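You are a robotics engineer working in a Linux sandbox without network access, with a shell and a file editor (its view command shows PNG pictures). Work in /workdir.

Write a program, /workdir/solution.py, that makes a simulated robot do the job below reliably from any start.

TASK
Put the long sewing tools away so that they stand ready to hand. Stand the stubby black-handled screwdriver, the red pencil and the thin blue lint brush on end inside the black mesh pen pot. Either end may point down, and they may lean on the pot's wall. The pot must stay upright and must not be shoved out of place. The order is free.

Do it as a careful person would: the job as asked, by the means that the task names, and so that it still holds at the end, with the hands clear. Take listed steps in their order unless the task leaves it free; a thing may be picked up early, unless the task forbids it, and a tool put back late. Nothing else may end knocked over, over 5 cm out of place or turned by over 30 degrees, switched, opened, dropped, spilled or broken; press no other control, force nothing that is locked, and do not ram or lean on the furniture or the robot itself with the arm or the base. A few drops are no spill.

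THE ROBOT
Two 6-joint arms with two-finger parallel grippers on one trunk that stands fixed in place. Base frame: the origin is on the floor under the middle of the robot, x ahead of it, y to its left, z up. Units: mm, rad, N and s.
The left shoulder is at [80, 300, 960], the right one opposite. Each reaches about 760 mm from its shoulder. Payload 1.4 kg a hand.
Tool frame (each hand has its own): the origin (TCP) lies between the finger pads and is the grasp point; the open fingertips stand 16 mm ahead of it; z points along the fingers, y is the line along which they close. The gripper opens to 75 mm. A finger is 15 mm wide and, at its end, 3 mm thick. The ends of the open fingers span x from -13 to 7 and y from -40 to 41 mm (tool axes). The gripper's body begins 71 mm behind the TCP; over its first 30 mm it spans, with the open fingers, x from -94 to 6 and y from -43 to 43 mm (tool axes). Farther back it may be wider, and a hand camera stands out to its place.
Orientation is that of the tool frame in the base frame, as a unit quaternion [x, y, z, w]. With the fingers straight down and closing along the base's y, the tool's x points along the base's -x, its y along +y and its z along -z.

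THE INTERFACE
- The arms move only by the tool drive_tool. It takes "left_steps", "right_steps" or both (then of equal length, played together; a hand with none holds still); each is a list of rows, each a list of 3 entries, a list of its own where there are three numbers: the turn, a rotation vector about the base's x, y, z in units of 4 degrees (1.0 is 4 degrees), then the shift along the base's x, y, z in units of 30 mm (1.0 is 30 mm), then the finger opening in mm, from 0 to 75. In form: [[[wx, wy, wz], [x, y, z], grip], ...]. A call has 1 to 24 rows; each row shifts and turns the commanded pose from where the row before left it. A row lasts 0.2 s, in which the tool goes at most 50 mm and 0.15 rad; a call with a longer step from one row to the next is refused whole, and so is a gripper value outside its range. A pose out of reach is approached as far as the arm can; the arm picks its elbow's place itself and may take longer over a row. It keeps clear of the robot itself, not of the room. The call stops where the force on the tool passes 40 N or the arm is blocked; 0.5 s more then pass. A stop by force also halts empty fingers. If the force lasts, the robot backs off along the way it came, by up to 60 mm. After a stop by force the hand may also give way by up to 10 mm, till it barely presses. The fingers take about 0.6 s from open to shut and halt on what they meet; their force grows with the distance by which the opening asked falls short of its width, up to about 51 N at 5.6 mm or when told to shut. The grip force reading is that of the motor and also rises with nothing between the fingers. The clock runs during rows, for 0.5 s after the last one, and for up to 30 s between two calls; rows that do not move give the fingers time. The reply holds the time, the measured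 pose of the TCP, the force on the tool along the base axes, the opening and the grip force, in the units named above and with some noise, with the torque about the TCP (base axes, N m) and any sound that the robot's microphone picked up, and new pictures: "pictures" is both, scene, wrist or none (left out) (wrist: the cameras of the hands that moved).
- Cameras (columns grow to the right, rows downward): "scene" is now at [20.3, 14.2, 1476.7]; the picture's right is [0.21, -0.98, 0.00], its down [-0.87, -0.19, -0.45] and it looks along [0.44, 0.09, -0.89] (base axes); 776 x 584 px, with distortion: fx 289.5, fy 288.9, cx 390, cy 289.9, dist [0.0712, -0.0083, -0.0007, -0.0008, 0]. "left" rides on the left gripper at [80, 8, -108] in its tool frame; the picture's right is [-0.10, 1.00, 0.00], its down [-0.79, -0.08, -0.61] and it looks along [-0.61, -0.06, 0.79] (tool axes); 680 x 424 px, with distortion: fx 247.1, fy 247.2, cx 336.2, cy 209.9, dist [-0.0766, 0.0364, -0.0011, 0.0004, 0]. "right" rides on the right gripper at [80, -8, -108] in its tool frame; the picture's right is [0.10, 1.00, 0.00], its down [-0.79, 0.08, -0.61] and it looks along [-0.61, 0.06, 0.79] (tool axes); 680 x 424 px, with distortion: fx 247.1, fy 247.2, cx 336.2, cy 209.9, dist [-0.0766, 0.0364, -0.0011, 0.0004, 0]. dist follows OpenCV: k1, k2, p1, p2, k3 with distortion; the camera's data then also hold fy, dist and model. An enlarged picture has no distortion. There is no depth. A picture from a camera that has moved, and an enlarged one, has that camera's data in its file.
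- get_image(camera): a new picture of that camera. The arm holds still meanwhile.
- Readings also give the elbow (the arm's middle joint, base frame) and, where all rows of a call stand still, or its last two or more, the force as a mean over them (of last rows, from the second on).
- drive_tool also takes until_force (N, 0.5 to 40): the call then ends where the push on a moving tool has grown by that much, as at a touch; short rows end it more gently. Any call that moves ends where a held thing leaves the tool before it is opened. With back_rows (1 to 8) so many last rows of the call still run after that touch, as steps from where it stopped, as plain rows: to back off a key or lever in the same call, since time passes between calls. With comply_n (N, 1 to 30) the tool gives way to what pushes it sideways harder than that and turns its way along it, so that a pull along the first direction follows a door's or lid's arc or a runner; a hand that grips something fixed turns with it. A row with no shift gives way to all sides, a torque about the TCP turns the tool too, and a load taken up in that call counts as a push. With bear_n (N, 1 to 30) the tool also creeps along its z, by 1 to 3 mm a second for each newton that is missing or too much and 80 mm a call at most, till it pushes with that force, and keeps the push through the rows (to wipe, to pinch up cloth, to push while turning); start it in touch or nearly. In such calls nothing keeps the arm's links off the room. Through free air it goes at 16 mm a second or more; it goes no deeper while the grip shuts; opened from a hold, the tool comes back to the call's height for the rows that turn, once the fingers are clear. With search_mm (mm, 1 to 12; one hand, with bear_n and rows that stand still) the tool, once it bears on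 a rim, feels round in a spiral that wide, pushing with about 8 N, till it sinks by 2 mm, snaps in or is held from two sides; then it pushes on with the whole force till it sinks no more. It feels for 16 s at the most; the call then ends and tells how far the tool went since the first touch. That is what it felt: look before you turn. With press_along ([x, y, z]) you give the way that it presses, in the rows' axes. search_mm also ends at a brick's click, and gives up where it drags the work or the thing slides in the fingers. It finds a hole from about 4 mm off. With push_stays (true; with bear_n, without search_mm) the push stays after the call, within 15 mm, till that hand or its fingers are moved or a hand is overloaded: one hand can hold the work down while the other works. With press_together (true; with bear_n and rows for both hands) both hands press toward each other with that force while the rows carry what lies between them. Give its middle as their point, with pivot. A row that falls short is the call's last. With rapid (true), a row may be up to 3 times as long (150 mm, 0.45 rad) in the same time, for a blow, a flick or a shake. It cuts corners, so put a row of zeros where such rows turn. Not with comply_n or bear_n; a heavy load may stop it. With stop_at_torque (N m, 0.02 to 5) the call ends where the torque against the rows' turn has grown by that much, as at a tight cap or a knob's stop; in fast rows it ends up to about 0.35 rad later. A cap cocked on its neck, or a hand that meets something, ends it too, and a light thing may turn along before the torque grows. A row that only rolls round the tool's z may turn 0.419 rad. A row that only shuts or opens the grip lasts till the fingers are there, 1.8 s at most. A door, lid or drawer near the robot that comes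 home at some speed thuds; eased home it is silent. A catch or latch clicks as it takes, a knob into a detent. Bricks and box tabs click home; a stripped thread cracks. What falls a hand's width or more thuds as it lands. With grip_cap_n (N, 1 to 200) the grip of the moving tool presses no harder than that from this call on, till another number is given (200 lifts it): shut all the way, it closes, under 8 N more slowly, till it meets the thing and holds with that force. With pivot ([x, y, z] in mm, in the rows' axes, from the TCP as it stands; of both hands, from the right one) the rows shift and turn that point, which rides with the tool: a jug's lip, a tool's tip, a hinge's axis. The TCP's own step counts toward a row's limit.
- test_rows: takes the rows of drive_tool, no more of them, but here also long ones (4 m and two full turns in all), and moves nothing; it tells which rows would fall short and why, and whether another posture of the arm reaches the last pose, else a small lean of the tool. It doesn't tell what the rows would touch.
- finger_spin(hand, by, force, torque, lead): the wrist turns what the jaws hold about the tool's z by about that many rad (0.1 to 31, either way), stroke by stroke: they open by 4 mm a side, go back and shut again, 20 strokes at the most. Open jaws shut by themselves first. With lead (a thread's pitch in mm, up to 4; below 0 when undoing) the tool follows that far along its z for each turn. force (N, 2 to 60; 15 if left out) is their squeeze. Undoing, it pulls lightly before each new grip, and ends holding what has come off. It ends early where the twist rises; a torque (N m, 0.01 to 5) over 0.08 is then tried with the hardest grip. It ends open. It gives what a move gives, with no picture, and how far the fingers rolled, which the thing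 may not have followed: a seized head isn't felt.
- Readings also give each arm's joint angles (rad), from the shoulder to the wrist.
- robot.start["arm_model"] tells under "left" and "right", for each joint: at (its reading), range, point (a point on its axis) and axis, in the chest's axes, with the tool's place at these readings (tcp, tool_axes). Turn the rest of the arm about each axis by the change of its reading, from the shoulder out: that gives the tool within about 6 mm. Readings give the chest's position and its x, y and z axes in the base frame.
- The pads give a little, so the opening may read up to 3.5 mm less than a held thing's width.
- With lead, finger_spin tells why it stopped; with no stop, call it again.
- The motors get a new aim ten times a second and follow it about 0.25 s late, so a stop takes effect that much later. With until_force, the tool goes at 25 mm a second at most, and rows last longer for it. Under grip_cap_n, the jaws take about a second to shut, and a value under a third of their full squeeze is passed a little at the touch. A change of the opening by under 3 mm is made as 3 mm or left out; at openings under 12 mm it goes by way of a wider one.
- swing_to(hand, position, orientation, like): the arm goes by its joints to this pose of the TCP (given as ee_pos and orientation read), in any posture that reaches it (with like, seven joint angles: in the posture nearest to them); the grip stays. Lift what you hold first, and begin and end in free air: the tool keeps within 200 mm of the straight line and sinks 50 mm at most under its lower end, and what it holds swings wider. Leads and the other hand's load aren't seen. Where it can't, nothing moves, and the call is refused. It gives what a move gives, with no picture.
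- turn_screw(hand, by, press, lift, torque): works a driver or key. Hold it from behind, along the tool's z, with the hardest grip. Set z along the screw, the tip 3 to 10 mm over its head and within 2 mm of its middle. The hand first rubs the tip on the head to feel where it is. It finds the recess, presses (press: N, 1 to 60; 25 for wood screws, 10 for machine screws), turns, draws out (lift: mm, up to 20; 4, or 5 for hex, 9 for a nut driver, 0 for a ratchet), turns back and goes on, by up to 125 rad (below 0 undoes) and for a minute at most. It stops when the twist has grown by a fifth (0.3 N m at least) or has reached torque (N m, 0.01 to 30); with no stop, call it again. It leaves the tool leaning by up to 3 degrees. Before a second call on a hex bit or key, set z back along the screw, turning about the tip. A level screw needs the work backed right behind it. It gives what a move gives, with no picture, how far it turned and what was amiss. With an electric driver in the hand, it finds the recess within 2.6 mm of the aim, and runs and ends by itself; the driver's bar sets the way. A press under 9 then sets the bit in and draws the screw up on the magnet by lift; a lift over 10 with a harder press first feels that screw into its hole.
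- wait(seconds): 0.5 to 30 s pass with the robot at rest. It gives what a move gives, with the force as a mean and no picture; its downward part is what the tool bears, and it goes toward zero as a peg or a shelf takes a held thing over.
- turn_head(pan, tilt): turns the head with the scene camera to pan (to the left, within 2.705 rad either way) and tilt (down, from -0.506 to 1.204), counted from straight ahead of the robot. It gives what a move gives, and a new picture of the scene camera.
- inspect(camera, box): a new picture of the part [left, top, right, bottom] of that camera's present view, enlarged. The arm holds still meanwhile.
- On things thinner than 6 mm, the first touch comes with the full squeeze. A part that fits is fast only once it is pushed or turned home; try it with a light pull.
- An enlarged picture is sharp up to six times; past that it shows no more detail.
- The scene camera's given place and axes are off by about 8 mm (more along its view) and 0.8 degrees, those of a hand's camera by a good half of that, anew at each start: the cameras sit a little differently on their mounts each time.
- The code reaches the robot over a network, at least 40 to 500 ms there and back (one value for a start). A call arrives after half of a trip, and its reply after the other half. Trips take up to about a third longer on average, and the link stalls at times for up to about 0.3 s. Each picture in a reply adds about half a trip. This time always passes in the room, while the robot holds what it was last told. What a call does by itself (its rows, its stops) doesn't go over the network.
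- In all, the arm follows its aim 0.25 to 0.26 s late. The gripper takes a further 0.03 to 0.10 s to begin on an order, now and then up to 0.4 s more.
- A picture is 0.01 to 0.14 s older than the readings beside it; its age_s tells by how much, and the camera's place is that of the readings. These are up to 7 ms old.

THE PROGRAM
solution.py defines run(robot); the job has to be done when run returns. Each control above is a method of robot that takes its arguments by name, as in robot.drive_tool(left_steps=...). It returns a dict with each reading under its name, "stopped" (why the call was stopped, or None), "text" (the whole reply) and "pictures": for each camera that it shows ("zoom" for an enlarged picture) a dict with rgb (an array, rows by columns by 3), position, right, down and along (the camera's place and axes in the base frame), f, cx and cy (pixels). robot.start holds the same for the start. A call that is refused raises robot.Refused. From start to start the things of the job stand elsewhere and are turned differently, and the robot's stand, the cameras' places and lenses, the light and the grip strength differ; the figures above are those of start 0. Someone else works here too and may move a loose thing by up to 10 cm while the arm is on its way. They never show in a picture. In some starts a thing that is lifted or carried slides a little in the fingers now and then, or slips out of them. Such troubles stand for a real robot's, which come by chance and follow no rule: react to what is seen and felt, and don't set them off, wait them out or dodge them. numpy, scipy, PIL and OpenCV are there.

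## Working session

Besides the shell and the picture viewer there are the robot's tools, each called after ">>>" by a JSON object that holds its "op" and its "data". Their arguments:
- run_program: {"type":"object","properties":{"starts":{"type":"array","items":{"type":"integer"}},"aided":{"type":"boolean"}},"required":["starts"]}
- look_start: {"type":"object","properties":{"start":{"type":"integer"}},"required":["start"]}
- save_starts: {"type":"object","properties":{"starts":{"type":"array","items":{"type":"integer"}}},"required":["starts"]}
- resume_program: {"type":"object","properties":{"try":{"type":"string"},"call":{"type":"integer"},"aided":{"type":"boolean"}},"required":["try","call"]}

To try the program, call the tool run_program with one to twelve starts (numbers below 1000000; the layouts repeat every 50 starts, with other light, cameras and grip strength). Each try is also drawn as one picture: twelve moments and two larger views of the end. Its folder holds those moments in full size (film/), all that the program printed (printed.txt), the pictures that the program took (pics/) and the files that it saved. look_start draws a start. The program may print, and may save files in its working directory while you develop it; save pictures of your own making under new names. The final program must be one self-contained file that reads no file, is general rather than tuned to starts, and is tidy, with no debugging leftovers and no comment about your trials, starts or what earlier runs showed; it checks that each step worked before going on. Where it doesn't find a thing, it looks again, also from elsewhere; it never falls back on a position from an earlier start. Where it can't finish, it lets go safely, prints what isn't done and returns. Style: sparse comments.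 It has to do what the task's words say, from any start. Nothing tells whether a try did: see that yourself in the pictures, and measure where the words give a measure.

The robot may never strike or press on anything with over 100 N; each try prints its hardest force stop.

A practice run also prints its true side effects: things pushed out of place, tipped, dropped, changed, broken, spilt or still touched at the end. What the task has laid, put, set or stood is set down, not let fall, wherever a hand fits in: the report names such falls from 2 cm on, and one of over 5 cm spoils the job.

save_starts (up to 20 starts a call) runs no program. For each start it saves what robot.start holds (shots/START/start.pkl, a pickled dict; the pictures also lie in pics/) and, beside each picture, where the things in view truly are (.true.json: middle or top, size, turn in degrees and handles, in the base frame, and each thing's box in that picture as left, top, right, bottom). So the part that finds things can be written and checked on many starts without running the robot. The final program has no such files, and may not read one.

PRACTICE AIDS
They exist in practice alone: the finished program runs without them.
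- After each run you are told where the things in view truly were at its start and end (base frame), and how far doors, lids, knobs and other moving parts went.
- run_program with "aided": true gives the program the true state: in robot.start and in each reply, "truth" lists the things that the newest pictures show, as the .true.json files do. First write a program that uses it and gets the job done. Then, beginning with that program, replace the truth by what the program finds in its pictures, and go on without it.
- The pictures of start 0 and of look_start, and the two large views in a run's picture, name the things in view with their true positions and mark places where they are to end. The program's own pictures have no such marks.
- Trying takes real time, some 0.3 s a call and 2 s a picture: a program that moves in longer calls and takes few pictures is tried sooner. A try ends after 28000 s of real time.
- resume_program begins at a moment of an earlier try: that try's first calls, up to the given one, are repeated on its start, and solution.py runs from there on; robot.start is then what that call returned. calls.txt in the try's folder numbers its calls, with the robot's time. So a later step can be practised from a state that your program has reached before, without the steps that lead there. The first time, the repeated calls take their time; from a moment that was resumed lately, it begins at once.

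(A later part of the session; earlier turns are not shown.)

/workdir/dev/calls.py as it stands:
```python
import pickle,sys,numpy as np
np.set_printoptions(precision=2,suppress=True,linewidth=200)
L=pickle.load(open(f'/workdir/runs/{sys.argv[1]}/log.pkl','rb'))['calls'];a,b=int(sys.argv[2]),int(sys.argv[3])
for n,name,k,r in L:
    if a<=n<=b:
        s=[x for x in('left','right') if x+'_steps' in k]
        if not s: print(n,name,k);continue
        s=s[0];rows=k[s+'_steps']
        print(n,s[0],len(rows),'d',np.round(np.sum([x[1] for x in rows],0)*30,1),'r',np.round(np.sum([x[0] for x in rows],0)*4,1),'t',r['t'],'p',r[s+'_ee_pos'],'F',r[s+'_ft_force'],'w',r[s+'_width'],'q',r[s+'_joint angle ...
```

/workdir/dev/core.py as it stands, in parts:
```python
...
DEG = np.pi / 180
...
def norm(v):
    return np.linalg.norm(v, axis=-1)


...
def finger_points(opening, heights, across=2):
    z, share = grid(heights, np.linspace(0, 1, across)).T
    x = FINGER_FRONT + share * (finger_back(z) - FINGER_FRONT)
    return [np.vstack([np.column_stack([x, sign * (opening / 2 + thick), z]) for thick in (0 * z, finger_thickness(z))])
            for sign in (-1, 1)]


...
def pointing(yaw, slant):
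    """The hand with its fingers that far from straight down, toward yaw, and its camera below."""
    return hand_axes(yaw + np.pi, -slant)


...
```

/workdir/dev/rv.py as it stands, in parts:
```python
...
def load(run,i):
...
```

```bash
cd /workdir && python3 dev/calls.py 010_start0 59 68; grep -v "find_lying v.*true" runs/010_start2/trace.txt | grep -v "find_standing\|None 0.00" | cut -c1-200 | awk -F'[][]' '$2>352' | head -90
```

```text
59 r 7 d [ 0.  0. 60.] r [0. 0. 0.] t 99.2 p [499.6, -234.8, 855.2] F [0.8, 0.1, -2.4] w 34.9 q [-0.126, 0.895, 0.0, 1.222, 1.171, 1.051, 1.344] 
60 r 24 d [ 22.4 194.7 117.7] r [-27.  -77.3  96.5] t 104.9 p [521.7, -42.2, 968.7] F [-6.3, -4.5, -4.9] w 34.9 q [0.459, 0.627, 0.0, 1.126, 0.773, 1.41, 0.0] 
61 r 3 d [-0.5 20.8 20.3] r [-3.  -7.5  7.5] t 106.3 p [521.5, -20.6, 989.8] F [-7.2, -3.1, -4.8] w 34.9 q [0.517, 0.602, 0.0, 1.11, 0.74, 1.443, -0.127] 
62 inspect {'camera': 'scene', 'box': [301, 218, 444, 326]}
63 get_image {'camera': 'right'}
64 r 8 d [67.7 87.5 -1.6] r [ 4.8 -5.8 -0. ] t 109.5 p [581.8, 52.5, 1007.6] F [-5.8, -3.7, -2.2] w 34.9 q [0.576, 1.04, 0.0, 0.342, 0.902, 1.48, -0.086] 
65 r 3 d [ 10.3  15.7 -17.3] r [ 0.4 -0.  -0.3] t 111.0 p [573.0, 49.4, 953.4] F [-20.6, -13.9, -9.5] w 34.9 q [0.579, 1.103, 0.0, 0.374, 0.937, 1.482, -0.079] 
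66 r 4 d [19.2 18.8 35.4] r [ 4.3 -6.4  0.1] t 112.2 p [574.5, 50.5, 943.5] F [-4.4, -3.4, -1.7] w 34.9 q [0.579, 1.091, 0.0, 0.435, 0.89, 1.48, -0.079] STOP
67 r 6 d [-33.1 -22.5  55.4] r [0. 0. 0.] t 114.2 p [542.6, 28.9, 1005.6] F [0.4, 0.5, -0.2] w 34.9 q [0.578, 0.827, 0.0, 0.684, 0.894, 1.48, -0.079] 
68 r 24 d [  26.3 -311.4  -82.9] r [  52.1   58.8 -103. ] t 120.1 p [567.4, -282.0, 916.3] F [2.5, 0.1, -2.2] w 34.9 q [-0.169, 0.717, 0.0, 1.244, 0.89, 1.185, 1.429] 
[357] find_pot v58 [642.8  14.4 780. ] 0.56
[357] SHIFT pencil left s0 w-1 p6 l-28 ([560.0, 240.0], -120, np.float64(0.12), 37)
[361] mount v59 [-5.5 -0.8  4.4] 0.50
[362] reach err [2.5 0.1 0.6]
[369] lower True at [649.5 182.9 794.5] off [ 4.9 -1.1] to 757.90 tips 790.31 F 3.10
[370] fit_lying v60 pencil [641.2 188.9 793.9] yaw -100 tilt 90 score 36.5 q 0.63 0.59 moved [-3.4  4.9  0. ] [ 0.   0.  -0.3] 
[386] lower True at [642.7 189.2 787.3] off [1.5 0.3] to 757.90 tips 783.06 F 5.90
[387] fit_lying v61 pencil [643.9 191.4 786.7] yaw -98 tilt 90 score 18.4 q 0.30 0.99 moved [2.8 2.6 0. ] [0.  0.  1.5] 
[387] SETBACK the pencil is not between the fingers
[388] grip 37.40 -> 37.40
[395] find_pot v64 [643.3   3.1 780. ] 0.55
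[395] SHIFT pencil left s0 w1 p6 l28 ([560.0, 180.0], -75, np.float64(0.09), 73)
[398] mount v65 [-5.  -0.9  4.7] 0.46
[398] SETBACK the pencil may have been moved
[403] find_pot v68 [643.3   3.1 780. ] 0.55
[403] SHIFT pencil left s0 w-1 p0 l-28 ([560.0, 260.0], -120, np.float64(0.06), 43)
[407] mount v69 [-5.5 -0.9  4.3] 0.49
[407] SETBACK the pencil may have been moved
[413] find_pot v72 [657.   28.7 780. ] 0.55
[413] SHIFT pencil left s0 w1 p0 l28 ([540.0, 200.0], -75, np.float64(0.11), 58)
[416] mount v73 [-4.9 -1.1  3.4] 0.46
[427] lower True at [661.8 201.4 792.5] off [ 5.8 -0.4] to 757.90 tips 788.46 F 4.50
[428] fit_lying v74 pencil [638.5 138.5 792.1] yaw -98 tilt 90 score 49.6 q 0.81 0.53 moved [-17.5 -63.3   0. ] [0.  0.  0.9] 
[431] reach err [ 6.7 -5.3 22.9]
[443] lower True at [639.  138.6 791.8] off [0.4 0.1] to 757.90 tips 787.99 F 4.10
[444] fit_lying v75 pencil [602.8  89.  791.6] yaw -101 tilt 90 score 29.7 q 0.50 0.61 moved [-35.8 -49.5   0. ] [ 0.   0.  -2.8] 
[447] reach err [ 1.8 -0.9  7. ]
[459] lower True at [602.8  89.3 792.4] off [0.  0.4] to 757.90 tips 788.45 F 4.90
[460] fit_lying v76 pencil [590.8 152.9 792. ] yaw -86 tilt 90 score 0.3 q 0.33 0.02 moved [-12.   63.9   0. ] [ 0.   0.  14.8] 
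[460] SETBACK the pencil is not between the fingers
[461] grip 37.40 -> 37.40
[468] find_pot v79 [652.3  21.6 780. ] 0.55
[468] SHIFT pencil left s0 w-1 p0 l-20 ([540.0, 220.0], -120, np.float64(0.1), 27)
[472] mount v80 [-5.1 -0.6  4. ] 0.48
[472] SETBACK the pencil may have been moved
[478] find_pot v83 [652.2  21.6 780. ] 0.55
[478] SHIFT pencil left s0 w1 p6 l20 ([520.0, 160.0], -90, np.float64(0.11), 68)
[481] mount v84 [-5.  -0.9  4.8] 0.49
[484] reach err [1.3 0.1 5.4]
[492] lower True at [612.3 162.5 797.1] off [ 2.6 -1.2] to 757.88 tips 792.94 F 5.30
[493] fit_lying v85 pencil [595.8 135.9 796.5] yaw -104 tilt 90 score 38.7 q 0.62 0.61 moved [-13.9 -27.9   0. ] [0.  0.  0.3] 
[508] lower True at [596.3 135.4 790.9] off [ 0.5 -0.4] to 757.88 tips 786.66 F 4.50
[509] fit_lying v86 pencil [600.  156.7 790.3] yaw -104 tilt 90 score 56.8 q 0.66 0.96 moved [ 4.2 20.8  0. ] [ 0.   0.  -0.6] 
[520] lower True at [599.6 156.1 790.6] off [-0.3 -0.6] to 757.88 tips 786.43 F 6.20
[521] fit_lying v87 pencil [601.3 160.2 790. ] yaw -104 tilt 90 score 76.4 q 0.76 1.00 moved [1.3 3.5 0. ] [ 0.  0. -0.] 
[523] grip 0.00 -> 5.60
[524] picked [-5.9  0.  14.4] 7 plan [-1.2  0.  12.4] offset [12.3 18.3] w 5.60
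[536] lower True at [520.5 159.5 785.5] off [ 0.5 -0.5] to 755.00 tips 785.20 F 6.00
[537] grip 28.00 -> 27.40
[543] find_pot v90 [647.6  10.9 780. ] 0.56
[543] POT GRASP pencil left s-52 w1 p25 l0 room 0.17 gap 158.49
[546] mount v91 [-4.8 -0.9  4.3] 0.48
[549] reach err [-2.6 -0.8 -2.4]
[559] lower True at [525.  222.4 786.4] off [ 0.4 -0.4] to 755.00 tips 786.33 F 4.90
[560] fit_lying v92 pencil [522.7 173.1 789.9] yaw -90 tilt 90 score 74.6 q 0.79 0.83 moved [-2.1  2.3  0. ] [0.  0.  0.3] 
[561] grip 0.00 -> 5.80
[562] picked [41.4  0.  34.4] 26 plan [44.6  0.  34.7] offset [ 8. 18.] w 5.80
[565] find_pot v93 [643.5  10.8 780. ] 0.54
[566] find_pot v94 [649.4  -6.5 797.7] 0.18
[566] entry yaw -45 slant 64 spot [20.  4.  4.] end [119.8   0.   73.2] down [ 0.  0. -1.]
[569] reach err [-17.3   9.4 -26.7]
[570] find_pot v95 [643.5  10.8 780. ] 0.54
[570] carried v95 score 48.71 offset [ 21.9 -16.1] slide -31.59 pivot 3.49 tip moved [ 19.5 -12.6  32.1] true [657.0, 10.0, 1000.0] yaw 120.0 tilt 92 mine [674.9   5.3 988.2]
[570] entry yaw -45 slant 67 spot [20.  4.  4.] end [94.1  0.  53.6] down [ 0. -0. -1.]
[570] line_up bias [-15.9  -1.2  17.7] w 5.80
[581] lower False at [647.4  15.2 854.4] off [-0.2  1.6] to 863.66 tips 949.96 F 2.00
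[588] lower True at [654.7  10.5 826. ] off [ 7.2 -3.1] to 817.66 tips 921.41 F 4.40
[591] find_pot v96 [624.1  12.5 780. ] 0.53
[592] find_pot v97 [630.6  -0.2 793.7] 0.20
[592] entry yaw -45 slant 67 spot [20. -8.  4.] end [94.1  0.  53.6] down [ 0. -0. -1.]
[596] find_pot v98 [628.9   9.2 780. ] 0.53
[598] find_pot v99 [629.1   9.  780. ] 0.54
[599] find_pot v100 [636.1  -4.9 795.1] 0.26
[599] entry yaw -55 slant 67 spot [20. -8.  4.] end [94.1  0.  53.6] down [ 0. -0. -1.]
[602] reach err [ 1.  -0.5 -5.9]
[603] find_pot v101 [637.   4. 780.] 0.52
[605] find_pot v102 [637.   4. 780.] 0.54
[606] find_pot v103 [645.4 -10.9 794. ] 0.24
[606] entry yaw -50 slant 67 spot [20. -8.  4.] end [94.1  0.  53.6] down [ 0. -0. -1.]
[609] find_pot v104 [644.1  -1.  780. ] 0.52
[611] find_pot v105 [644.4  -1.2 780. ] 0.54
[612] find_pot v106 [653.  -15.4 794.9] 0.20
[612] entry yaw -45 slant 67 spot [20. -8.  4.] end [94.1  0.  53.6] down [ 0. -0. -1.]
[615] find_pot v107 [650.9  -5.6 780. ] 0.53
[615] SETBACK the pot does not stay in its place
[628] lower True at [521.  232.  785.8] off [ 1. -0.] to 755.00 tips 785.74 F 6.20
[629] grip 28.00 -> 27.50
[635] find_pot v110 [651.1  -5.9 780. ] 0.55
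[635] POT GRASP pencil left s-52 w1 p25 l7 room 0.31 gap 194.74
[638] mount v111 [-5.2 -0.9  4.4] 0.44
```

```bash
cd /workdir && cat dev/replay.py dev/build.py; python3 dev/calls.py 010_start0 124 136; python3 dev/calls.py 010_start2 174 182; python3 - <<'E'
import pickle
L=pickle.load(open('/workdir/runs/010_start0/log.pkl','rb'))['calls']
print([t for t in L[0][3]['truth'] if 'screw' in t['name'] or 'pot' in t['name']])
print(L[0][3].keys())
E
```

```text
import pickle,sys
L={n:(name,k) for n,name,k,r in pickle.load(open(f'/workdir/runs/{sys.argv[1]}/log.pkl','rb'))['calls']}
body=sys.argv[2]
import re
used={int(x) for x in re.findall(r'C\[(\d+)\]',body)}
src='C='+repr({n:L[n][1] for n in used})+'''
def run(robot):
    def go(k=None,side='right',**x):
        r=robot.drive_tool(**{**(k or {}),**x})
        print(r['t'],r[side+'_ee_pos'],r[side+'_width'],r[side+'_grasp_force'],r['stopped'],[(t['centre'],t['tilt']) for t in r.get('truth') or [] if t['name'] in ('stubby screwdriver',)],[l for l in r['text'].split('\\n') if 'heard' in l]);return r
    def row(dz,g,n=1): return [[[0,0,0],[0,0,dz/30/n],g]]*n
'''+''.join('    '+l+'\n' for l in body.split('\n'))
open('/workdir/solution.py','w').write(src)
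import glob,sys
src=''.join(open(f).read() for f in sorted(glob.glob('/workdir/src/*.py')))
open('/workdir/dev/core.py','w').write(src)
if len(sys.argv)>1:
    open('/workdir/solution.py','w').write(src+''.join('\n\n'+open(f).read() for f in sys.argv[1:] if f!='final'))
124 r 1 d [ 0.  0. -7.] r [0. 0. 0.] t 193.4 p [576.4, 49.6, 900.8] F [-3.1, -1.5, 1.1] w 34.7 q [0.518, 0.822, 0.0, 1.264, 0.103, 1.21, -0.264] 
125 r 1 d [-0.7 -0.9 -5.3] r [0. 0. 0.] t 194.3 p [577.2, 47.8, 898.0] F [1.9, 2.5, 1.4] w 34.7 q [0.515, 0.822, 0.0, 1.278, 0.087, 1.208, -0.265] 
126 r 1 d [-1.3  0.2 -3. ] r [0. 0. 0.] t 195.2 p [575.6, 47.7, 893.2] F [1.8, 0.5, 0.7] w 34.7 q [0.517, 0.824, 0.0, 1.292, 0.075, 1.21, -0.265] 
127 r 1 d [-0.2  0.3 -4. ] r [0. 0. 0.] t 196.0 p [576.1, 48.0, 892.9] F [2.5, 1.3, 0.7] w 34.7 q [0.517, 0.826, 0.0, 1.297, 0.063, 1.21, -0.265] 
128 r 1 d [ 0.  0. -4.] r [0. 0. 0.] t 196.9 p [576.0, 47.9, 890.3] F [1.0, 1.1, 2.6] w 34.7 q [0.515, 0.827, 0.0, 1.302, 0.054, 1.21, -0.265] 
129 r 1 d [-0.7  0.  -4. ] r [0. 0. 0.] t 197.8 p [575.3, 47.8, 885.9] F [0.3, -0.5, 1.8] w 34.7 q [0.517, 0.831, 0.0, 1.314, 0.04, 1.21, -0.265] 
130 r 1 d [-0.3  0.1 -4. ] r [0. 0. 0.] t 198.6 p [575.8, 49.1, 884.7] F [0.7, 0.7, 1.6] w 34.7 q [0.518, 0.834, 0.0, 1.319, 0.021, 1.21, -0.265] 
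131 r 1 d [-0.9 -0.8 -4. ] r [0. 0. 0.] t 199.5 p [577.8, 50.1, 884.0] F [1.5, 1.7, 2.1] w 34.7 q [0.517, 0.834, 0.0, 1.335, -0.014, 1.21, -0.265] 
132 r 1 d [ 0.  0. -4.] r [0. 0. 0.] t 200.5 p [577.9, 50.4, 883.5] F [-1.3, -1.1, 2.7] w 34.7 q [0.518, 0.836, 0.0, 1.339, -0.019, 1.21, -0.265] 
133 r 2 d [0. 0. 0.] r [0. 0. 0.] t 201.7 p [579.9, 52.2, 888.0] F [-0.3, -0.6, 2.9] w 42.7 q [0.518, 0.833, 0.0, 1.339, -0.037, 1.208, -0.26] 
134 r 6 d [ 0.  0. 70.] r [0. 0. 0.] t 203.6 p [574.1, 47.7, 926.4] F [0.2, 0.0, -4.3] w 42.7 q [0.517, 0.784, 0.0, 1.227, 0.18, 1.206, -0.26] 
135 r 24 d [-237.4 -506.1   62.8] r [ -7.1  37.  -77. ] t 209.2 p [341.6, -458.7, 1000.6] F [-0.1, 0.1, -0.6] w 42.7 q [-0.539, 0.042, 0.0, 1.7, 1.054, 1.491, -0.12] 
136 r 5 d [-106.3  -11.8    8.8] r [  2.6   8.2 -16.3] t 210.8 p [233.8, -470.9, 1012.5] F [2.4, -2.5, 1.9] w 42.7 q [-0.775, -0.119, 0.0, 1.792, 1.265, 1.55, -0.089] 
174 l 1 d [-0.9  0.3 -6.2] r [0. 0. 0.] t 231.1 p [644.6, 14.0, 902.3] F [0.8, -1.1, 0.3] w 35.5 q [0.398, 0.859, 0.0, 1.302, -0.133, 1.309, -0.141] 
175 l 1 d [-0.9  0.4 -4. ] r [0. 0. 0.] t 231.9 p [643.7, 14.9, 897.2] F [0.3, -0.5, 0.6] w 35.5 q [0.398, 0.862, 0.0, 1.318, -0.152, 1.309, -0.141] 
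176 l 1 d [-0.4 -0.2 -4. ] r [0. 0. 0.] t 232.9 p [642.7, 13.0, 894.1] F [5.0, -2.7, 1.1] w 35.5 q [0.401, 0.867, 0.0, 1.325, -0.164, 1.311, -0.141] 
177 l 1 d [ 0.1  1.  -4. ] r [0. 0. 0.] t 233.8 p [643.2, 15.0, 890.2] F [1.6, -0.8, 1.4] w 35.5 q [0.398, 0.873, 0.0, 1.328, -0.173, 1.309, -0.141] 
178 l 1 d [-0.  -0.2 -3.9] r [0. 0. 0.] t 234.7 p [643.8, 14.6, 885.6] F [4.7, -2.0, 0.3] w 35.5 q [0.398, 0.881, 0.0, 1.33, -0.185, 1.309, -0.141] 
179 l 2 d [0. 0. 0.] r [0. 0. 0.] t 235.9 p [645.5, 13.7, 889.0] F [0.1, -1.6, 0.5] w 43.4 q [0.398, 0.881, 0.0, 1.33, -0.197, 1.307, -0.138] 
180 l 6 d [ 0.  0. 70.] r [0. 0. 0.] t 237.8 p [645.0, 14.6, 941.2] F [-4.9, 1.0, -2.6] w 43.4 q [0.396, 0.815, 0.0, 1.215, 0.007, 1.307, -0.138] 
181 l 24 d [-339.4  464.8   41. ] r [ 2.  47.2 68.2] t 243.3 p [310.1, 479.3, 997.2] F [5.4, 2.3, 4.2] w 43.4 q [-0.635, 0.026, 0.0, 1.723, 1.093, 1.513, -0.119] 
182 l 4 d [-83.2  -4.8   5.9] r [-3.5  7.  10.2] t 244.7 p [226.2, 474.0, 1001.0] F [3.3, 1.4, 2.0] w 43.4 q [-0.805, -0.101, 0.0, 1.824, 1.255, 1.548, -0.108] 
[{'name': 'stubby screwdriver', 'centre': [485.0, -168.0, 796.0], 'size': [95.0, 36.0, 33.0], 'yaw': 155.0, 'tilt': 0, 'foot_top_z': [780.0, 813.0], 'handles': [[509.0, -179.0, 796.0]]}, {'name': 'pen pot', 'centre': [579.0, 34.0, 829.0], 'size': [80.0, 80.0, 98.0], 'yaw': -174.0, 'tilt': 0, 'foot_top_z': [780.0, 878.0]}]
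dict_keys(['stopped', 'text', 't', 'left_ee_pos', 'left_orientation', 'left_ft_force', 'left_torque', 'left_width', 'left_grasp_force', 'left_joint angles', 'left_elbow', 'right_ee_pos', 'right_orientation', 'right_ft_force', 'right_torque', 'right_width', 'right_grasp_force', 'right_joint angles', 'right_elbow', 'chest position', 'chest axes', 'head pan, tilt', 'truth', 'arm_model'])
```

```bash
cd /workdir && cat > solution.py <<'E'
import numpy as np
def run(robot):
    side='right' if abs(robot.start['right_ee_pos'][1])<200 else 'left'
    def show(tag):
        r=robot.get_image(camera=side)
        r2=robot.inspect(camera='scene',box=[320,200,450,300])
        T={t['name']:t for t in (r.get('truth') or [])+(r2.get('truth') or [])}
        s=T.get('stubby screwdriver');p=T.get('pen pot')
        print(tag,s and (s['centre'],s['yaw'],s['tilt'],s['foot_top_z']),p and p['centre'])
    def go(dz,g,n):
        r=robot.drive_tool(**{side+'_steps':[[[0,0,0],[0,0,dz/30/n],g]]*n},grip_cap_n=25);print('  ',r[side+'_ee_pos'],r[side+'_width'])
    w=robot.start[side+'_width']
    show('before')
    go(0,w+8,2);show('opened')
    go(20,w+8,2);show('up20')
    go(50,w+8,4);show('up70')
E
```

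```text
(no output)
```

>>> {"op": "resume_program", "data": {"try": "010_start0", "call": 132, "aided": true}}

```text
start 0: the program ran to its end; ended at 206 s after 11 calls; force stops 1, the hardest at 40 N; side effects: none; picture: runs/011_start0/film.png
truly, at the start (base frame, mm): stubby screwdriver middle [485.0, -168.0, 796.0], turned 155.0 degrees; pen pot middle [579.0, 34.0, 829.0], turned -174.0 degrees; pencil middle [679.0, 232.0, 784.0], turned -98.0 degrees; lint brush middle [643.0, -74.0, 784.0], turned -87.0 degrees; marking chalk middle [771.0, 289.0, 783.0], turned -20.0 degrees; marking chalk middle [774.0, 361.0, 783.0], turned -70.0 degrees; calico swatch middle [774.0, -133.0, 780.0], its own corners [[707.0, -81.0, 781.0], [711.0, -180.0, 780.0], [840.0, -182.0, 780.0], [835.0, -84.0, 781.0]], 100% lying open; cotton swatch middle [783.0, 147.0, 780.0], its own corners [[729.0, 212.0, 780.0], [711.0, 115.0, 782.0], [836.0, 84.0, 780.0], [854.0, 181.0, 780.0]], 100% lying open
truly, at the end (base frame, mm): stubby screwdriver middle [574.0, 34.0, 828.0], turned 35.0 degrees; pen pot middle [579.0, 40.0, 829.0], turned -168.0 degrees; pencil middle [679.0, 232.0, 784.0], turned -98.0 degrees; lint brush middle [643.0, -74.0, 784.0], turned -87.0 degrees; denim swatch middle [773.0, 6.0, 781.0], its own corners [[721.0, 72.0, 781.0], [700.0, -24.0, 781.0], [824.0, -57.0, 781.0], [845.0, 39.0, 781.0]], 100% lying open; cotton swatch middle [783.0, 147.0, 780.0], its own corners [[729.0, 212.0, 780.0], [711.0, 115.0, 782.0], [836.0, 84.0, 780.0], [854.0, 181.0, 780.0]], 100% lying open; calico swatch middle [774.0, -133.0, 780.0], its own corners [[707.0, -81.0, 781.0], [711.0, -180.0, 780.0], [840.0, -182.0, 780.0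], [835.0, -84.0, 781.0]], 100% lying open; marking chalk middle [771.0, 289.0, 783.0], turned -20.0 degrees; duster middle [925.0, 63.0, 781.0], its own corners [[855.0, 123.0, 781.0], [864.0, -6.0, 781.0], [994.0, 3.0, 781.0], [984.0, 132.0, 781.0]], 100% lying open; marking chalk middle [774.0, 361.0, 783.0], turned -70.0 degrees; thimble middle [950.0, 200.0, 790.0], turned -90.0 degrees; broken plastic bobbin middle [975.0, -40.0, 786.0], turned -60.0 degrees; empty bobbin middle [970.0, -70.0, 786.0], turned -90.0 degrees; empty parts tray middle [890.0, 320.0, 789.0], turned -90.0 degrees; empty bobbin middle [970.0, -115.0, 786.0], turned -90.0 degrees
truly, parts that move: front machine bobbin cover slides from 0 (shut) to 32 (open) mm: 0 at the start, 0 to 0 on the way, 0 at the end; front machine threader grip turns from 0 (shut) to 10 (open) degrees: -0 at the start, -0 to -0 on the way, -0 at the end; front machine needle bar slides from 0 (shut) to 32 (open) mm: 0 at the start, 0 to 0 on the way, 0 at the end; front machine presser foot slides from 0 (shut) to 9 (open) mm: -0 at the start, -0 to -0 on the way, -0 at the end; tweezers leg turns from 0 (shut) to 3 (open) degrees: -0 at the start, -0 to -0 on the way, -0 at the end; front machine tension dial turns from 0 (shut) to 200 (open) degrees: 80 at the start, 80 to 80 on the way, 80 at the end; front machine reverse lever slides from 0 (shut) to 13 (open) mm: -0 at the start, -0 to -0 on the way, -0 at the end; front machine stitch length dial turns from 0 (shut) to 120 (open) degrees: 40 at the start, 40 to 40 on the way, 40 at the end
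before ([583.0, 39.0, 834.0], -112.0, 79, [783.0, 886.0]) [578.0, 34.0, 829.0]
   [579.6, 52.4, 888.3] 42.7
opened ([576.0, 34.0, 828.0], 31.0, 105, [776.0, 879.0]) [582.0, 40.0, 829.0]
   [576.5, 51.5, 888.5] 42.7
up20 ([575.0, 34.0, 828.0], 34.0, 105, [776.0, 879.0]) [580.0, 40.0, 829.0]
   [574.4, 49.4, 926.4] 42.7
up70 ([574.0, 34.0, 828.0], 35.0, 105, [776.0, 879.0]) [579.0, 40.0, 829.0]
```

>>> {"op": "resume_program", "data": {"try": "010_start2", "call": 178, "aided": true}}

```text
start 2: the program ran to its end; ended at 240 s after 11 calls; force stops 0; side effects: none; picture: runs/012_start2/film.png
truly, at the start (base frame, mm): stubby screwdriver middle [497.0, -67.0, 796.0], turned -67.0 degrees; pen pot middle [639.0, 21.0, 829.0], turned -15.0 degrees; pencil middle [640.0, 196.0, 784.0], turned -100.0 degrees; lint brush middle [628.0, -268.0, 784.0], turned -98.0 degrees; marking chalk middle [774.0, 311.0, 783.0], turned -70.0 degrees; marking chalk middle [771.0, 239.0, 783.0], turned -20.0 degrees; calico swatch middle [774.0, -183.0, 780.0], its own corners [[707.0, -131.0, 781.0], [711.0, -230.0, 780.0], [840.0, -232.0, 780.0], [835.0, -134.0, 781.0]], 100% lying open; cotton swatch middle [783.0, 97.0, 780.0], its own corners [[729.0, 162.0, 780.0], [711.0, 65.0, 782.0], [836.0, 34.0, 780.0], [854.0, 131.0, 780.0]], 100% lying open
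truly, at the end (base frame, mm): stubby screwdriver middle [645.0, 15.0, 818.0], turned -50.0 degrees; pen pot middle [643.0, 14.0, 829.0], turned -19.0 degrees; pencil middle [640.0, 196.0, 784.0], turned -100.0 degrees; lint brush middle [628.0, -268.0, 784.0], turned -98.0 degrees; denim swatch middle [773.0, -44.0, 781.0], its own corners [[721.0, 22.0, 781.0], [700.0, -74.0, 781.0], [824.0, -107.0, 781.0], [845.0, -11.0, 781.0]], 100% lying open; cotton swatch middle [783.0, 97.0, 780.0], its own corners [[729.0, 162.0, 780.0], [711.0, 65.0, 782.0], [836.0, 34.0, 780.0], [854.0, 131.0, 780.0]], 100% lying open; calico swatch middle [774.0, -183.0, 780.0], its own corners [[707.0, -131.0, 781.0], [711.0, -230.0, 780.0], [840.0, -232.0, 780.0], [835.0, -134.0, 781.0]], 100% lying open; duster middle [925.0, 13.0, 781.0], its own corners [[855.0, 73.0, 781.0], [864.0, -56.0, 781.0], [994.0, -47.0, 781.0], [984.0, 82.0, 781.0]], 100% lying open; thimble middle [950.0, 150.0, 790.0], turned -90.0 degrees; broken plastic bobbin middle [975.0, -90.0, 786.0], turned -60.0 degrees; empty bobbin middle [970.0, -120.0, 786.0], turned -90.0 degrees; empty parts tray middle [890.0, 270.0, 789.0], turned -90.0 degrees; empty bobbin middle [970.0, -165.0, 786.0], turned -90.0 degrees; coat button middle [1046.0, 44.0, 784.0], turned -7.0 degrees; cardigan button middle [1058.0, 20.0, 784.0], turned -16.0 degrees; bobbin middle [1052.0, -97.0, 788.0], turned -90.0 degrees
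before ([647.0, 15.0, 840.0], 117.0, 84, [791.0, 889.0]) [639.0, 21.0, 829.0]
   [645.9, 14.0, 888.8] 43.4
opened ([645.0, 15.0, 818.0], -50.0, 124, [767.0, 868.0]) [643.0, 14.0, 829.0]
   [643.7, 14.7, 889.6] 43.4
up20 ([645.0, 15.0, 818.0], -50.0, 124, [767.0, 868.0]) [643.0, 14.0, 829.0]
   [645.1, 14.2, 940.5] 43.4
up70 ([645.0, 15.0, 818.0], -50.0, 124, [767.0, 868.0]) [643.0, 14.0, 829.0]
```

```bash
cd /workdir && python3 dev/calls.py 010_start2 563 616 | cut -c1-210; python3 - <<'E'
import pickle,glob,json
out=[]
for d in sorted(glob.glob('/workdir/shots/*'),key=lambda s:int(s.split('/')[-1])):
    f=glob.glob(d+'/pics/*scene.true.json')
    if not f: continue
    T=json.load(open(f[0]));T=T if isinstance(T,list) else T.get('things',T)
    p=[t for t in T if t['name']=='pen pot']
    out.append(f"{d.split('/')[-1]}:{p[0]['centre'][:2]}" if p else '')
print(' '.join(out))
E
```

```text
563 l 24 d [-10.7 -97.7 180.9] r [  22.6  -74.4 -100.3] t 862.6 p [509.8, 128.2, 1018.0] F [1.1, 0.3, -1.9] w 5.8 q [0.267, 0.497, 0.0, 1.124, 0.967, 1.246, -0.14] 
564 l 4 d [ -0.2 -11.4  30.3] r [  4.9 -10.6 -11.8] t 864.3 p [510.7, 117.2, 1051.7] F [8.2, -1.9, 3.6] w 5.8 q [0.312, 0.431, 0.0, 1.115, 0.942, 1.264, -0.36] 
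565 inspect {'camera': 'scene', 'box': [310, 229, 477, 355]}
566 get_image {'camera': 'left'}
567 l 12 d [ 144.3 -104.2    8. ] r [-15.3 -15.3   0. ] t 869.1 p [642.2, 23.2, 1061.2] F [0.1, 1.6, -1.8] w 5.8 q [0.368, 1.009, 0.0, 0.312, 0.798, 1.216, -0.215] 
568 l 3 d [ 18.5 -16.9  -8. ] r [-2.2 -1.8 -0.3] t 870.3 p [645.9, 18.6, 1060.1] F [-5.9, 2.8, -1.8] w 5.8 q [0.372, 1.012, 0.0, 0.325, 0.761, 1.211, -0.208] 
569 l 2 d [ 14.8 -12.3  -7. ] r [-1.5 -1.2 -0. ] t 871.6 p [652.1, 11.7, 1027.3] F [2.4, -1.6, -3.2] w 5.8 q [0.375, 1.108, 0.0, 0.248, 0.778, 1.211, -0.192] 
570 inspect {'camera': 'scene', 'box': [310, 229, 477, 355]}
571 l 3 d [-13.4  10.9  -8.1] r [-4.1 -6.1 -0.2] t 873.9 p [639.1, 17.8, 1045.6] F [11.5, -5.2, 3.1] w 5.8 q [0.367, 0.707, 0.0, 1.065, 0.18, 1.182, -0.176] 
572 l 3 d [ -0.8   4.9 -23.9] r [1.1 3.  0.4] t 875.3 p [636.6, 23.4, 1027.9] F [5.0, -3.1, 1.9] w 5.8 q [0.358, 0.705, 0.0, 1.108, 0.171, 1.178, -0.173] 
573 l 1 d [ 0.1  0.2 -7. ] r [0. 0. 0.] t 876.4 p [635.6, 23.5, 1020.2] F [3.6, -1.9, 2.1] w 5.8 q [0.358, 0.707, 0.0, 1.131, 0.155, 1.178, -0.173] 
574 l 1 d [ 1.1 -0.  -8. ] r [0. 0. 0.] t 877.4 p [636.1, 24.6, 1012.6] F [-1.4, -0.6, 1.9] w 5.8 q [0.356, 0.709, 0.0, 1.159, 0.126, 1.178, -0.173] 
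575 l 1 d [ 0.8 -0.8 -8. ] r [0. 0. 0.] t 878.4 p [637.8, 24.0, 1010.1] F [6.3, -3.0, 2.9] w 5.8 q [0.356, 0.71, 0.0, 1.173, 0.098, 1.178, -0.173] 
576 l 1 d [ 0. -0. -8.] r [0. 0. 0.] t 879.5 p [637.6, 23.6, 1002.5] F [0.3, -1.1, 2.1] w 5.8 q [0.358, 0.714, 0.0, 1.194, 0.075, 1.178, -0.173] 
577 l 1 d [-0.6 -0.  -8. ] r [0. 0. 0.] t 880.5 p [637.9, 23.4, 995.5] F [2.2, -0.4, 1.9] w 5.8 q [0.358, 0.717, 0.0, 1.223, 0.038, 1.178, -0.173] 
578 l 1 d [-1.1  0.2 -8. ] r [0. 0. 0.] t 881.5 p [638.4, 23.4, 989.6] F [3.8, -2.4, 2.2] w 5.8 q [0.358, 0.717, 0.0, 1.255, -0.005, 1.178, -0.173] 
579 l 1 d [-2.1  0.6 -8. ] r [0. 0. 0.] t 882.5 p [638.1, 23.5, 981.8] F [3.8, -0.6, 3.3] w 5.8 q [0.358, 0.719, 0.0, 1.288, -0.049, 1.178, -0.173] 
580 l 1 d [-2.4  0.7 -8. ] r [0. 0. 0.] t 883.5 p [638.7, 23.6, 976.8] F [7.1, -2.6, 0.8] w 5.8 q [0.358, 0.719, 0.0, 1.325, -0.105, 1.178, -0.173] 
581 l 1 d [-3.   1.  -6.6] r [0. 0. 0.] t 885.4 p [633.9, 25.7, 961.3] F [5.5, -2.3, 2.0] w 5.8 q [0.358, 0.721, 0.0, 1.367, -0.126, 1.18, -0.176] 
582 l 1 d [ 0.1 -1.  -7. ] r [0. 0. 0.] t 886.4 p [633.4, 25.1, 959.5] F [3.8, -0.4, 1.8] w 5.8 q [0.358, 0.723, 0.0, 1.374, -0.136, 1.182, -0.176] 
583 l 1 d [ 0.  0. -7.] r [0. 0. 0.] t 887.4 p [632.5, 24.7, 956.2] F [5.5, -0.6, 1.8] w 5.8 q [0.36, 0.723, 0.0, 1.389, -0.152, 1.182, -0.176] 
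584 l 1 d [ 0.8 -0.3 -7. ] r [0. 0. 0.] t 888.4 p [632.8, 25.6, 949.2] F [-3.5, 1.3, 1.8] w 5.8 q [0.358, 0.731, 0.0, 1.4, -0.169, 1.182, -0.176] 
585 l 1 d [ 0.8 -0.9 -7. ] r [0. 0. 0.] t 889.4 p [633.4, 25.1, 938.6] F [-1.1, 0.2, 2.0] w 5.8 q [0.36, 0.75, 0.0, 1.401, -0.182, 1.182, -0.176] 
586 l 1 d [ 0.9 -0.9 -7. ] r [0. 0. 0.] t 890.5 p [634.5, 24.4, 933.6] F [-1.2, 0.8, 3.1] w 5.8 q [0.36, 0.763, 0.0, 1.403, -0.194, 1.182, -0.176] 
587 l 1 d [ 0.3 -0.4 -7. ] r [0. 0. 0.] t 891.5 p [636.4, 22.7, 933.1] F [1.4, 0.1, 3.1] w 5.8 q [0.361, 0.77, 0.0, 1.405, -0.22, 1.183, -0.175] 
588 l 1 d [ 0. -0. -7.] r [0. 0. 0.] t 892.5 p [638.9, 22.1, 932.5] F [2.6, -1.2, 4.4] w 5.8 q [0.36, 0.777, 0.0, 1.41, -0.25, 1.182, -0.175] 
589 l 11 d [  0.    0.  127.7] r [0. 0. 0.] t 895.5 p [633.2, 25.4, 1023.5] F [-0.7, 0.2, -2.5] w 5.8 q [0.358, 0.702, 0.0, 1.115, 0.19, 1.18, -0.175] 
590 l 12 d [-123.    92.7   -1.8] r [21.8 21.7  1.1] t 898.8 p [508.2, 113.9, 1034.7] F [-4.2, 0.7, -2.7] w 5.8 q [0.335, 0.459, 0.0, 1.121, 0.958, 1.306, -0.37] 
591 inspect {'camera': 'scene', 'box': [310, 229, 477, 355]}
592 get_image {'camera': 'left'}
593 l 9 d [ 89.2 -83.   19.5] r [-17.8 -17.8  -0. ] t 903.3 p [596.6, 37.6, 1055.5] F [-3.0, 3.4, -0.8] w 5.8 q [0.375, 0.576, 0.0, 1.124, 0.393, 1.227, -0.204] 
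594 l 6 d [ 45.1 -36.7 -39.2] r [-4.2 -3.2 -0.8] t 905.3 p [639.9, 2.2, 1013.9] F [-14.7, 6.1, -3.4] w 5.8 q [0.393, 0.782, 0.0, 1.014, 0.211, 1.204, -0.159] 
595 l 1 d [ 1.6 -1.3  3.3] r [-0.  -0.5  0.3] t 906.3 p [642.3, 1.1, 1015.5] F [-8.3, 4.2, -2.3] w 5.8 q [0.394, 0.791, 0.0, 0.998, 0.215, 1.208, -0.157] 
596 inspect {'camera': 'scene', 'box': [310, 229, 477, 355]}
597 l 12 d [-157.6  137.7   16.4] r [24.3 19.7 -7.6] t 910.4 p [488.2, 130.3, 1031.2] F [0.9, -2.0, 0.3] w 5.8 q [0.293, 0.396, 0.0, 1.213, 0.993, 1.196, -0.564] 
598 inspect {'camera': 'scene', 'box': [309, 233, 479, 361]}
599 get_image {'camera': 'left'}
600 l 11 d [ 118.2 -102.9    4.9] r [-20.6 -14.4  -0. ] t 915.0 p [602.2, 33.7, 1040.0] F [-10.6, 3.8, -3.8] w 5.8 q [0.339, 0.668, 0.0, 1.019, 0.459, 1.049, -0.328] 
601 l 6 d [ 46.7 -36.1 -22.3] r [-4.8 -2.6 -0.6] t 917.0 p [651.5, -2.2, 1019.1] F [-2.0, 1.2, -0.5] w 5.8 q [0.356, 0.927, 0.0, 0.731, 0.375, 1.019, -0.258] 
602 l 1 d [-2.7 -0.1 -0.4] r [ 0.3  0.4 -0. ] t 918.0 p [650.4, -2.7, 1012.8] F [4.4, -0.9, 1.5] w 5.8 q [0.356, 0.93, 0.0, 0.742, 0.375, 1.021, -0.258] 
603 inspect {'camera': 'scene', 'box': [309, 233, 479, 361]}
604 l 13 d [-159.4  129.9   17.9] r [23.7 18.1  6.7] t 922.2 p [488.7, 122.1, 1027.5] F [-7.1, 1.9, -5.1] w 5.8 q [0.319, 0.393, 0.0, 1.236, 0.949, 1.246, -0.463] 
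605 inspect {'camera': 'scene', 'box': [312, 231, 481, 357]}
606 get_image {'camera': 'left'}
607 l 11 d [ 123.8 -100.4    3.8] r [-19.3 -16.2   0. ] t 926.8 p [613.0, 27.9, 1038.7] F [-12.8, 4.7, -4.5] w 5.8 q [0.361, 0.696, 0.0, 0.986, 0.436, 1.138, -0.264] 
608 l 6 d [ 44.4 -37.  -22.1] r [-4.5 -2.9 -0.7] t 928.8 p [657.2, -9.4, 1018.7] F [-15.5, 6.1, -3.7] w 5.8 q [0.384, 0.93, 0.0, 0.735, 0.342, 1.127, -0.206] 
609 inspect {'camera': 'scene', 'box': [312, 231, 481, 357]}
610 l 13 d [-166.1  127.8   18.3] r [22.3 20.5  6.4] t 932.9 p [492.9, 111.9, 1029.2] F [4.3, -2.1, 2.5] w 5.8 q [0.353, 0.393, 0.0, 1.237, 0.906, 1.316, -0.358] 
611 inspect {'camera': 'scene', 'box': [316, 229, 483, 355]}
612 get_image {'camera': 'left'}
613 l 11 d [128.5 -96.1   4.6] r [-17.8 -17.8   0. ] t 938.3 p [620.8, 22.6, 1039.2] F [-10.8, 4.2, -4.2] w 5.8 q [0.384, 0.712, 0.0, 0.969, 0.412, 1.234, -0.204] 
614 l 6 d [ 43.3 -37.  -21.7] r [-4.2 -3.1 -0.5] t 940.4 p [665.0, -14.5, 1019.2] F [8.9, -4.2, 2.7] w 5.8 q [0.405, 0.963, 0.0, 0.677, 0.351, 1.223, -0.155] 
615 inspect {'camera': 'scene', 'box': [316, 229, 483, 355]}
616 l 24 d [-150.   264.5  -91.9] r [-39.9  99.5  70.5] t 947.3 p [515.4, 245.8, 929.2] F [-4.9, -1.0, 1.5] w 5.8 q [-0.14, 0.665, 0.0, 1.302, 1.026, 1.054, 1.145] 
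0:[579.0, 34.0] 1:[487.0, 118.0] 2:[639.0, 21.0] 3:[587.0, -31.0] 4:[509.0, -20.0] 5:[462.0, 56.0] 6:[474.0, 10.0] 7:[462.0, -2.0] 8:[634.0, -71.0] 9:[497.0, -35.0] 10:[496.0, 78.0] 11:[620.0, -67.0] 12:[584.0, 13.0] 13:[505.0, -79.0] 14:[488.0, -48.0] 15:[458.0, 15.0] 16:[536.0, 39.0] 17:[583.0, 41.0] 18:[437.0, 152.0] 19:[526.0, 15.0] 20:[490.0, 110.0] 21:[467.0, -16.0] 22:[510.0, -15.0] 23:[589.0, -90.0] 24:[544.0, 67.0] 25:[544.0, 53.0] 26:[499.0, 25.0] 27:[555.0, -11.0] 28:[394.0, -50.0] 29:[593.0, -5.0]
```

```bash
cd /workdir && cat > dev/t15.py <<'E'
exec(open('/workdir/dev/core.py').read())
F=np.vstack(finger_points(42,np.arange(16,-62,-2.0),3))
def clear(angle,depth,front,lean,h,up=0):
    d=np.array([np.cos(angle*DEG),0,np.sin(angle*DEG)])
    c=np.array([6,0,16-depth+6*np.tan(angle*DEG)])-front*d
    end=c+47*d;R=pointing(0,(90-angle-lean)*DEG)
    top=R@(c-33*d-end);spot=np.array([h-top[0],0,4+up])
    P=(F-end)@R.T+spot;r=norm(P[:,:2]);z=P[:,2]-98
    g=np.where(z<0,37-r,np.hypot(np.maximum(37-r,0),z))
    return g.min(),spot[0]
for depth in (7,10,15):
  for front in (-27,-31):
    print('depth',depth,'front',front)
    for slant in (60,56,52,48,44,40):
        print('  slant',slant,' '.join(f'h{h}:{clear(90-slant-4,depth,front,4,h)[0]:5.1f}' for h in (0,3,6,9,12,15)),'| up4',' '.join(f'{clear(90-slant-4,depth,front,4,h,4)[0]:5.1f}' for h in (0,3,6,9,12,15)))
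E
python3 dev/t15.py; python3 - <<'E'
import pickle,glob
for f in sorted(glob.glob('/workdir/runs/*/log.pkl')):
    try:
        L=pickle.load(open(f,'rb'))['calls']
    except Exception as e: print(f,'x');continue
    T={}
    for c in L:
        for t in c[3].get('truth') or []: T[t['name']]=t
    if 'pen pot' in T: print(f.split('/')[-2],T['stubby screwdriver']['centre'],T['pen pot']['centre'])
print([ (c[1],[k for k in c[3] if 'ee_pos' in k]) for c in L[:9]])
E
grep -h "picked\|entry yaw" runs/00[5-7]*/trace.txt | cut -c1-150 | grep -B1 -A2 "w 3[0-9]" | head -50
```

```text
depth 7 front -27
  slant 60 h0:-10.5 h3: -8.3 h6: -6.3 h9: -4.3 h12: -2.5 h15: -0.8 | up4  -3.5  -1.5   0.4   1.0   1.9   2.8
  slant 56 h0: -4.7 h3: -2.6 h6: -0.7 h9:  0.2 h12:  1.2 h15:  1.8 | up4   0.3   1.1   2.1   3.2   4.0   4.4
  slant 52 h0: -0.8 h3:  0.2 h6:  1.4 h9:  2.1 h12:  3.1 h15:  4.0 | up4   1.9   3.1   4.1   5.1   6.1   4.4
  slant 48 h0:  1.0 h3:  1.9 h6:  3.0 h9:  4.2 h12:  5.1 h15:  4.0 | up4   3.7   4.8   6.0   7.0   6.2   4.2
  slant 44 h0:  2.5 h3:  3.9 h6:  5.0 h9:  6.1 h12:  5.4 h15:  3.4 | up4   5.2   6.6   7.7   7.5   5.7   3.8
  slant 40 h0:  4.5 h3:  5.6 h6:  6.8 h9:  6.7 h12:  4.9 h15:  2.8 | up4   6.5   7.9   8.8   7.2   5.3   3.3
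depth 7 front -31
  slant 60 h0: -3.3 h3: -1.3 h6:  0.6 h9:  1.1 h12:  2.0 h15:  2.9 | up4   1.8   2.7   3.5   4.4   5.3   4.2
  slant 56 h0:  0.5 h3:  1.2 h6:  2.2 h9:  3.3 h12:  4.1 h15:  4.2 | up4   3.4   4.4   5.5   6.4   6.3   4.2
  slant 52 h0:  1.9 h3:  3.2 h6:  4.2 h9:  5.2 h12:  6.2 h15:  4.2 | up4   4.9   6.2   7.2   8.2   6.3   4.2
  slant 48 h0:  3.8 h3:  4.9 h6:  6.1 h9:  7.1 h12:  6.0 h15:  4.0 | up4   6.3   7.6   8.7   8.0   6.1   4.1
  slant 44 h0:  5.3 h3:  6.7 h6:  7.8 h9:  7.4 h12:  5.6 h15:  3.6 | up4   7.6   8.8   9.5   7.8   5.9   3.9
  slant 40 h0:  6.7 h3:  8.0 h6:  8.7 h9:  7.0 h12:  5.1 h15:  3.1 | up4   8.6   9.8   9.2   7.6   5.8   3.7
depth 10 front -27
  slant 60 h0:-10.3 h3: -8.2 h6: -6.2 h9: -4.3 h12: -2.6 h15: -1.0 | up4  -3.4  -1.5   0.3   0.5   1.4   2.3
  slant 56 h0: -6.3 h3: -4.3 h6: -2.4 h9: -0.6 h12:  0.8 h15:  1.2 | up4   0.3   0.6   1.6   2.7   3.5   2.6
  slant 52 h0: -2.4 h3: -0.5 h6:  0.8 h9:  1.6 h12:  2.5 h15:  2.7 | up4   1.3   2.5   3.5   4.5   4.9   2.7
  slant 48 h0:  0.4 h3:  1.5 h6:  2.4 h9:  3.6 h12:  4.4 h15:  2.5 | up4   3.1   4.2   5.4   6.3   4.6   2.6
  slant 44 h0:  2.0 h3:  3.2 h6:  4.3 h9:  5.3 h12:  3.8 h15:  1.8 | up4   4.7   5.9   7.0   6.2   4.3   2.2
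  slant 40 h0:  3.8 h3:  4.9 h6:  6.1 h9:  5.2 h12:  3.2 h15:  1.1 | up4   6.3   7.5   7.5   5.7   3.9   1.8
depth 10 front -31
  slant 60 h0: -3.2 h3: -1.3 h6:  0.3 h9:  0.7 h12:  1.4 h15:  2.3 | up4   1.3   2.3   3.1   3.9   4.5   2.3
  slant 56 h0:  0.3 h3:  0.8 h6:  1.7 h9:  2.7 h12:  3.5 h15:  2.4 | up4   2.9   3.9   4.9   5.8   4.6   2.4
  slant 52 h0:  1.4 h3:  2.6 h6:  3.6 h9:  4.6 h12:  4.7 h15:  2.5 | up4   4.5   5.6   6.6   6.7   4.7   2.5
  slant 48 h0:  3.3 h3:  4.3 h6:  5.4 h9:  6.4 h12:  4.5 h15:  2.4 | up4   6.1   7.2   8.2   6.5   4.6   2.4
  slant 44 h0:  4.8 h3:  6.0 h6:  7.1 h9:  6.0 h12:  4.1 h15:  2.0 | up4   7.3   8.5   8.1   6.3   4.3   2.2
  slant 40 h0:  6.4 h3:  7.6 h6:  7.3 h9:  5.6 h12:  3.7 h15:  1.6 | up4   8.4   9.5   7.9   6.1   4.1   2.0
depth 15 front -27
  slant 60 h0:-12.5 h3:-10.4 h6: -8.5 h9: -6.6 h12: -4.9 h15: -3.3 | up4  -5.6  -3.7  -1.9  -0.3   0.8  -0.8
  slant 56 h0: -6.8 h3: -4.9 h6: -3.1 h9: -1.4 h12:  0.0 h15: -0.6 | up4  -1.9  -0.2   0.9   1.7   1.7  -0.6
  slant 52 h0: -3.0 h3: -1.2 h6:  0.2 h9:  0.5 h12:  1.5 h15: -0.3 | up4   0.5   1.7   2.5   3.5   2.0  -0.3
  slant 48 h0: -1.0 h3:  0.7 h6:  1.3 h9:  2.5 h12:  1.8 h15: -0.3 | up4   2.1   3.1   4.2   4.1   2.0  -0.2
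  slant 44 h0:  1.0 h3:  2.1 h6:  3.1 h9:  3.3 h12:  1.2 h15: -1.0 | up4   3.6   4.8   5.5   3.6   1.6  -0.6
  slant 40 h0:  2.6 h3:  3.7 h6:  4.7 h9:  2.7 h12:  0.6 h15: -1.7 | up4   5.1   6.3   5.1   3.1   1.0  -1.0
depth 15 front -31
  slant 60 h0: -5.5 h3: -3.5 h6: -1.8 h9: -0.2 h12:  0.8 h15: -1.1 | up4   0.8   1.5   2.2   3.1   1.3  -1.1
  slant 56 h0: -1.8 h3:  0.0 h6:  0.9 h9:  1.8 h12:  1.5 h15: -0.8 | up4   2.0   3.0   4.0   3.7   1.5  -0.8
  slant 52 h0:  0.5 h3:  1.7 h6:  2.6 h9:  3.5 h12:  1.8 h15: -0.5 | up4   3.6   4.6   5.6   4.0   1.8  -0.5
  slant 48 h0:  2.3 h3:  3.2 h6:  4.3 h9:  3.9 h12:  1.8 h15: -0.5 | up4   5.0   6.2   5.9   4.0   1.8  -0.4
  slant 44 h0:  3.7 h3:  4.9 h6:  5.3 h9:  3.4 h12:  1.4 h15: -0.8 | up4   6.5   7.5   5.8   3.8   1.6  -0.6
  slant 40 h0:  5.2 h3:  6.4 h6:  4.9 h9:  2.9 h12:  0.8 h15: -1.2 | up4   7.8   7.3   5.5   3.6   1.5  -0.8
/workdir/runs/003_start4/log.pkl x
/workdir/runs/004_start21/log.pkl x
/workdir/runs/004_start4/log.pkl x
/workdir/runs/005_start4/log.pkl x
006_start13 [508.0, -71.0, 832.0] [503.0, -78.0, 829.0]
007_start0 [585.0, 44.0, 832.0] [580.0, 35.0, 829.0]
007_start22 [372.0, 517.0, 14.0] [514.0, -18.0, 829.0]
007_start26 [508.0, 44.0, 823.0] [511.0, 49.0, 829.0]
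007_start8 [559.0, -167.0, 794.0] [634.0, -71.0, 829.0]
010_start0 [571.0, 34.0, 827.0] [578.0, 40.0, 829.0]
010_start2 [647.0, -1.0, 818.0] [644.0, -1.0, 829.0]
010_start22 [516.0, -5.0, 832.0] [512.0, -12.0, 829.0]
010_start27 [552.0, -18.0, 827.0] [555.0, -10.0, 829.0]
[('start', ['left_ee_pos', 'right_ee_pos']), ('drive_tool', ['left_ee_pos', 'right_ee_pos']), ('drive_tool', ['left_ee_pos', 'right_ee_pos']), ('turn_head', ['left_ee_pos', 'right_ee_pos']), ('inspect', []), ('inspect', []), ('drive_tool', ['left_ee_pos', 'right_ee_pos']), ('get_image', []), ('drive_tool', ['left_ee_pos', 'right_ee_pos'])]
[41] picked [27.1 -0.  25.5] 25 plan [28.4  0.  22.3] bias [ 3.2 -7.5  0. ] w 34.60
[45] entry yaw 55 slant 49 spot [5.2 7.4 4. ] end [59.4 -0.  64.4] down [-0. -0. -1.]
[57] entry yaw 55 slant 50 spot [1.4 2.  4. ] end [65.6 -0.  59.4] down [-0. -0. -1.]
--
[141] entry yaw -75 slant 64 spot [ -8. -12.   4.] end [115.8  -0.   83.4] down [ 0.  0. -1.]
[37] picked [28.7 -0.  11.2] 0 plan [28.  0.  8.] bias [12.7 -2.   0. ] w 34.90
[90] picked [27.   0.  21.6] 25 plan [28.4  0.  22.3] bias [ 14.  -19.2   0. ] w 35.90
[94] entry yaw 65 slant 55 spot [-2.1 -4.5  4. ] end [69.7  0.  41.4] down [-0. -0. -1.]
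[98] entry yaw 65 slant 55 spot [1.4 3.  4. ] end [73.6  0.  52.7] down [-0. -0. -1.]
--
[222] picked [13.3 -0.  20. ] -161 plan [16.1  0.  18.8] bias [ 9.  -4.4  0. ] w 6.10
[24] picked [26.7 -0.  24. ] 25 plan [28.4  0.  22.3] bias [ 4.4 -3.4 -0. ] w 33.00
[63] picked [-0.8 -0.  15.2] -168 plan [ 1.6  0.  13.5] bias [11.4 -1.9 -0. ] w 5.80
[172] picked [45.8  0.  29.4] -161 plan [48.5  0.  29.3] bias [ 5.3 11.8 -0. ] w 5.40
--
[186] entry yaw -65 slant 66 spot [ 4. 24.  4.] end [129.7   0.   52.4] down [-0.1  0.1 -1. ]
[69] picked [-22.1   0.    8.2] 180 plan [-26.   0.   8.] bias [22.6 -8.6 -0. ] w 36.00
[135] picked [29.4  0.  21. ] 20 plan [28.8  0.  19.4] bias [ 8.6 -8.   0. ] w 34.40
[139] entry yaw 70 slant 50 spot [ -6.1 -16.7   4. ] end [73.5  0.  37.4] down [-0. -0. -1.]
[143] entry yaw 70 slant 50 spot [ -7.2 -19.7   4. ] end [78.   0.  34.8] down [-0. -0. -1.]
```

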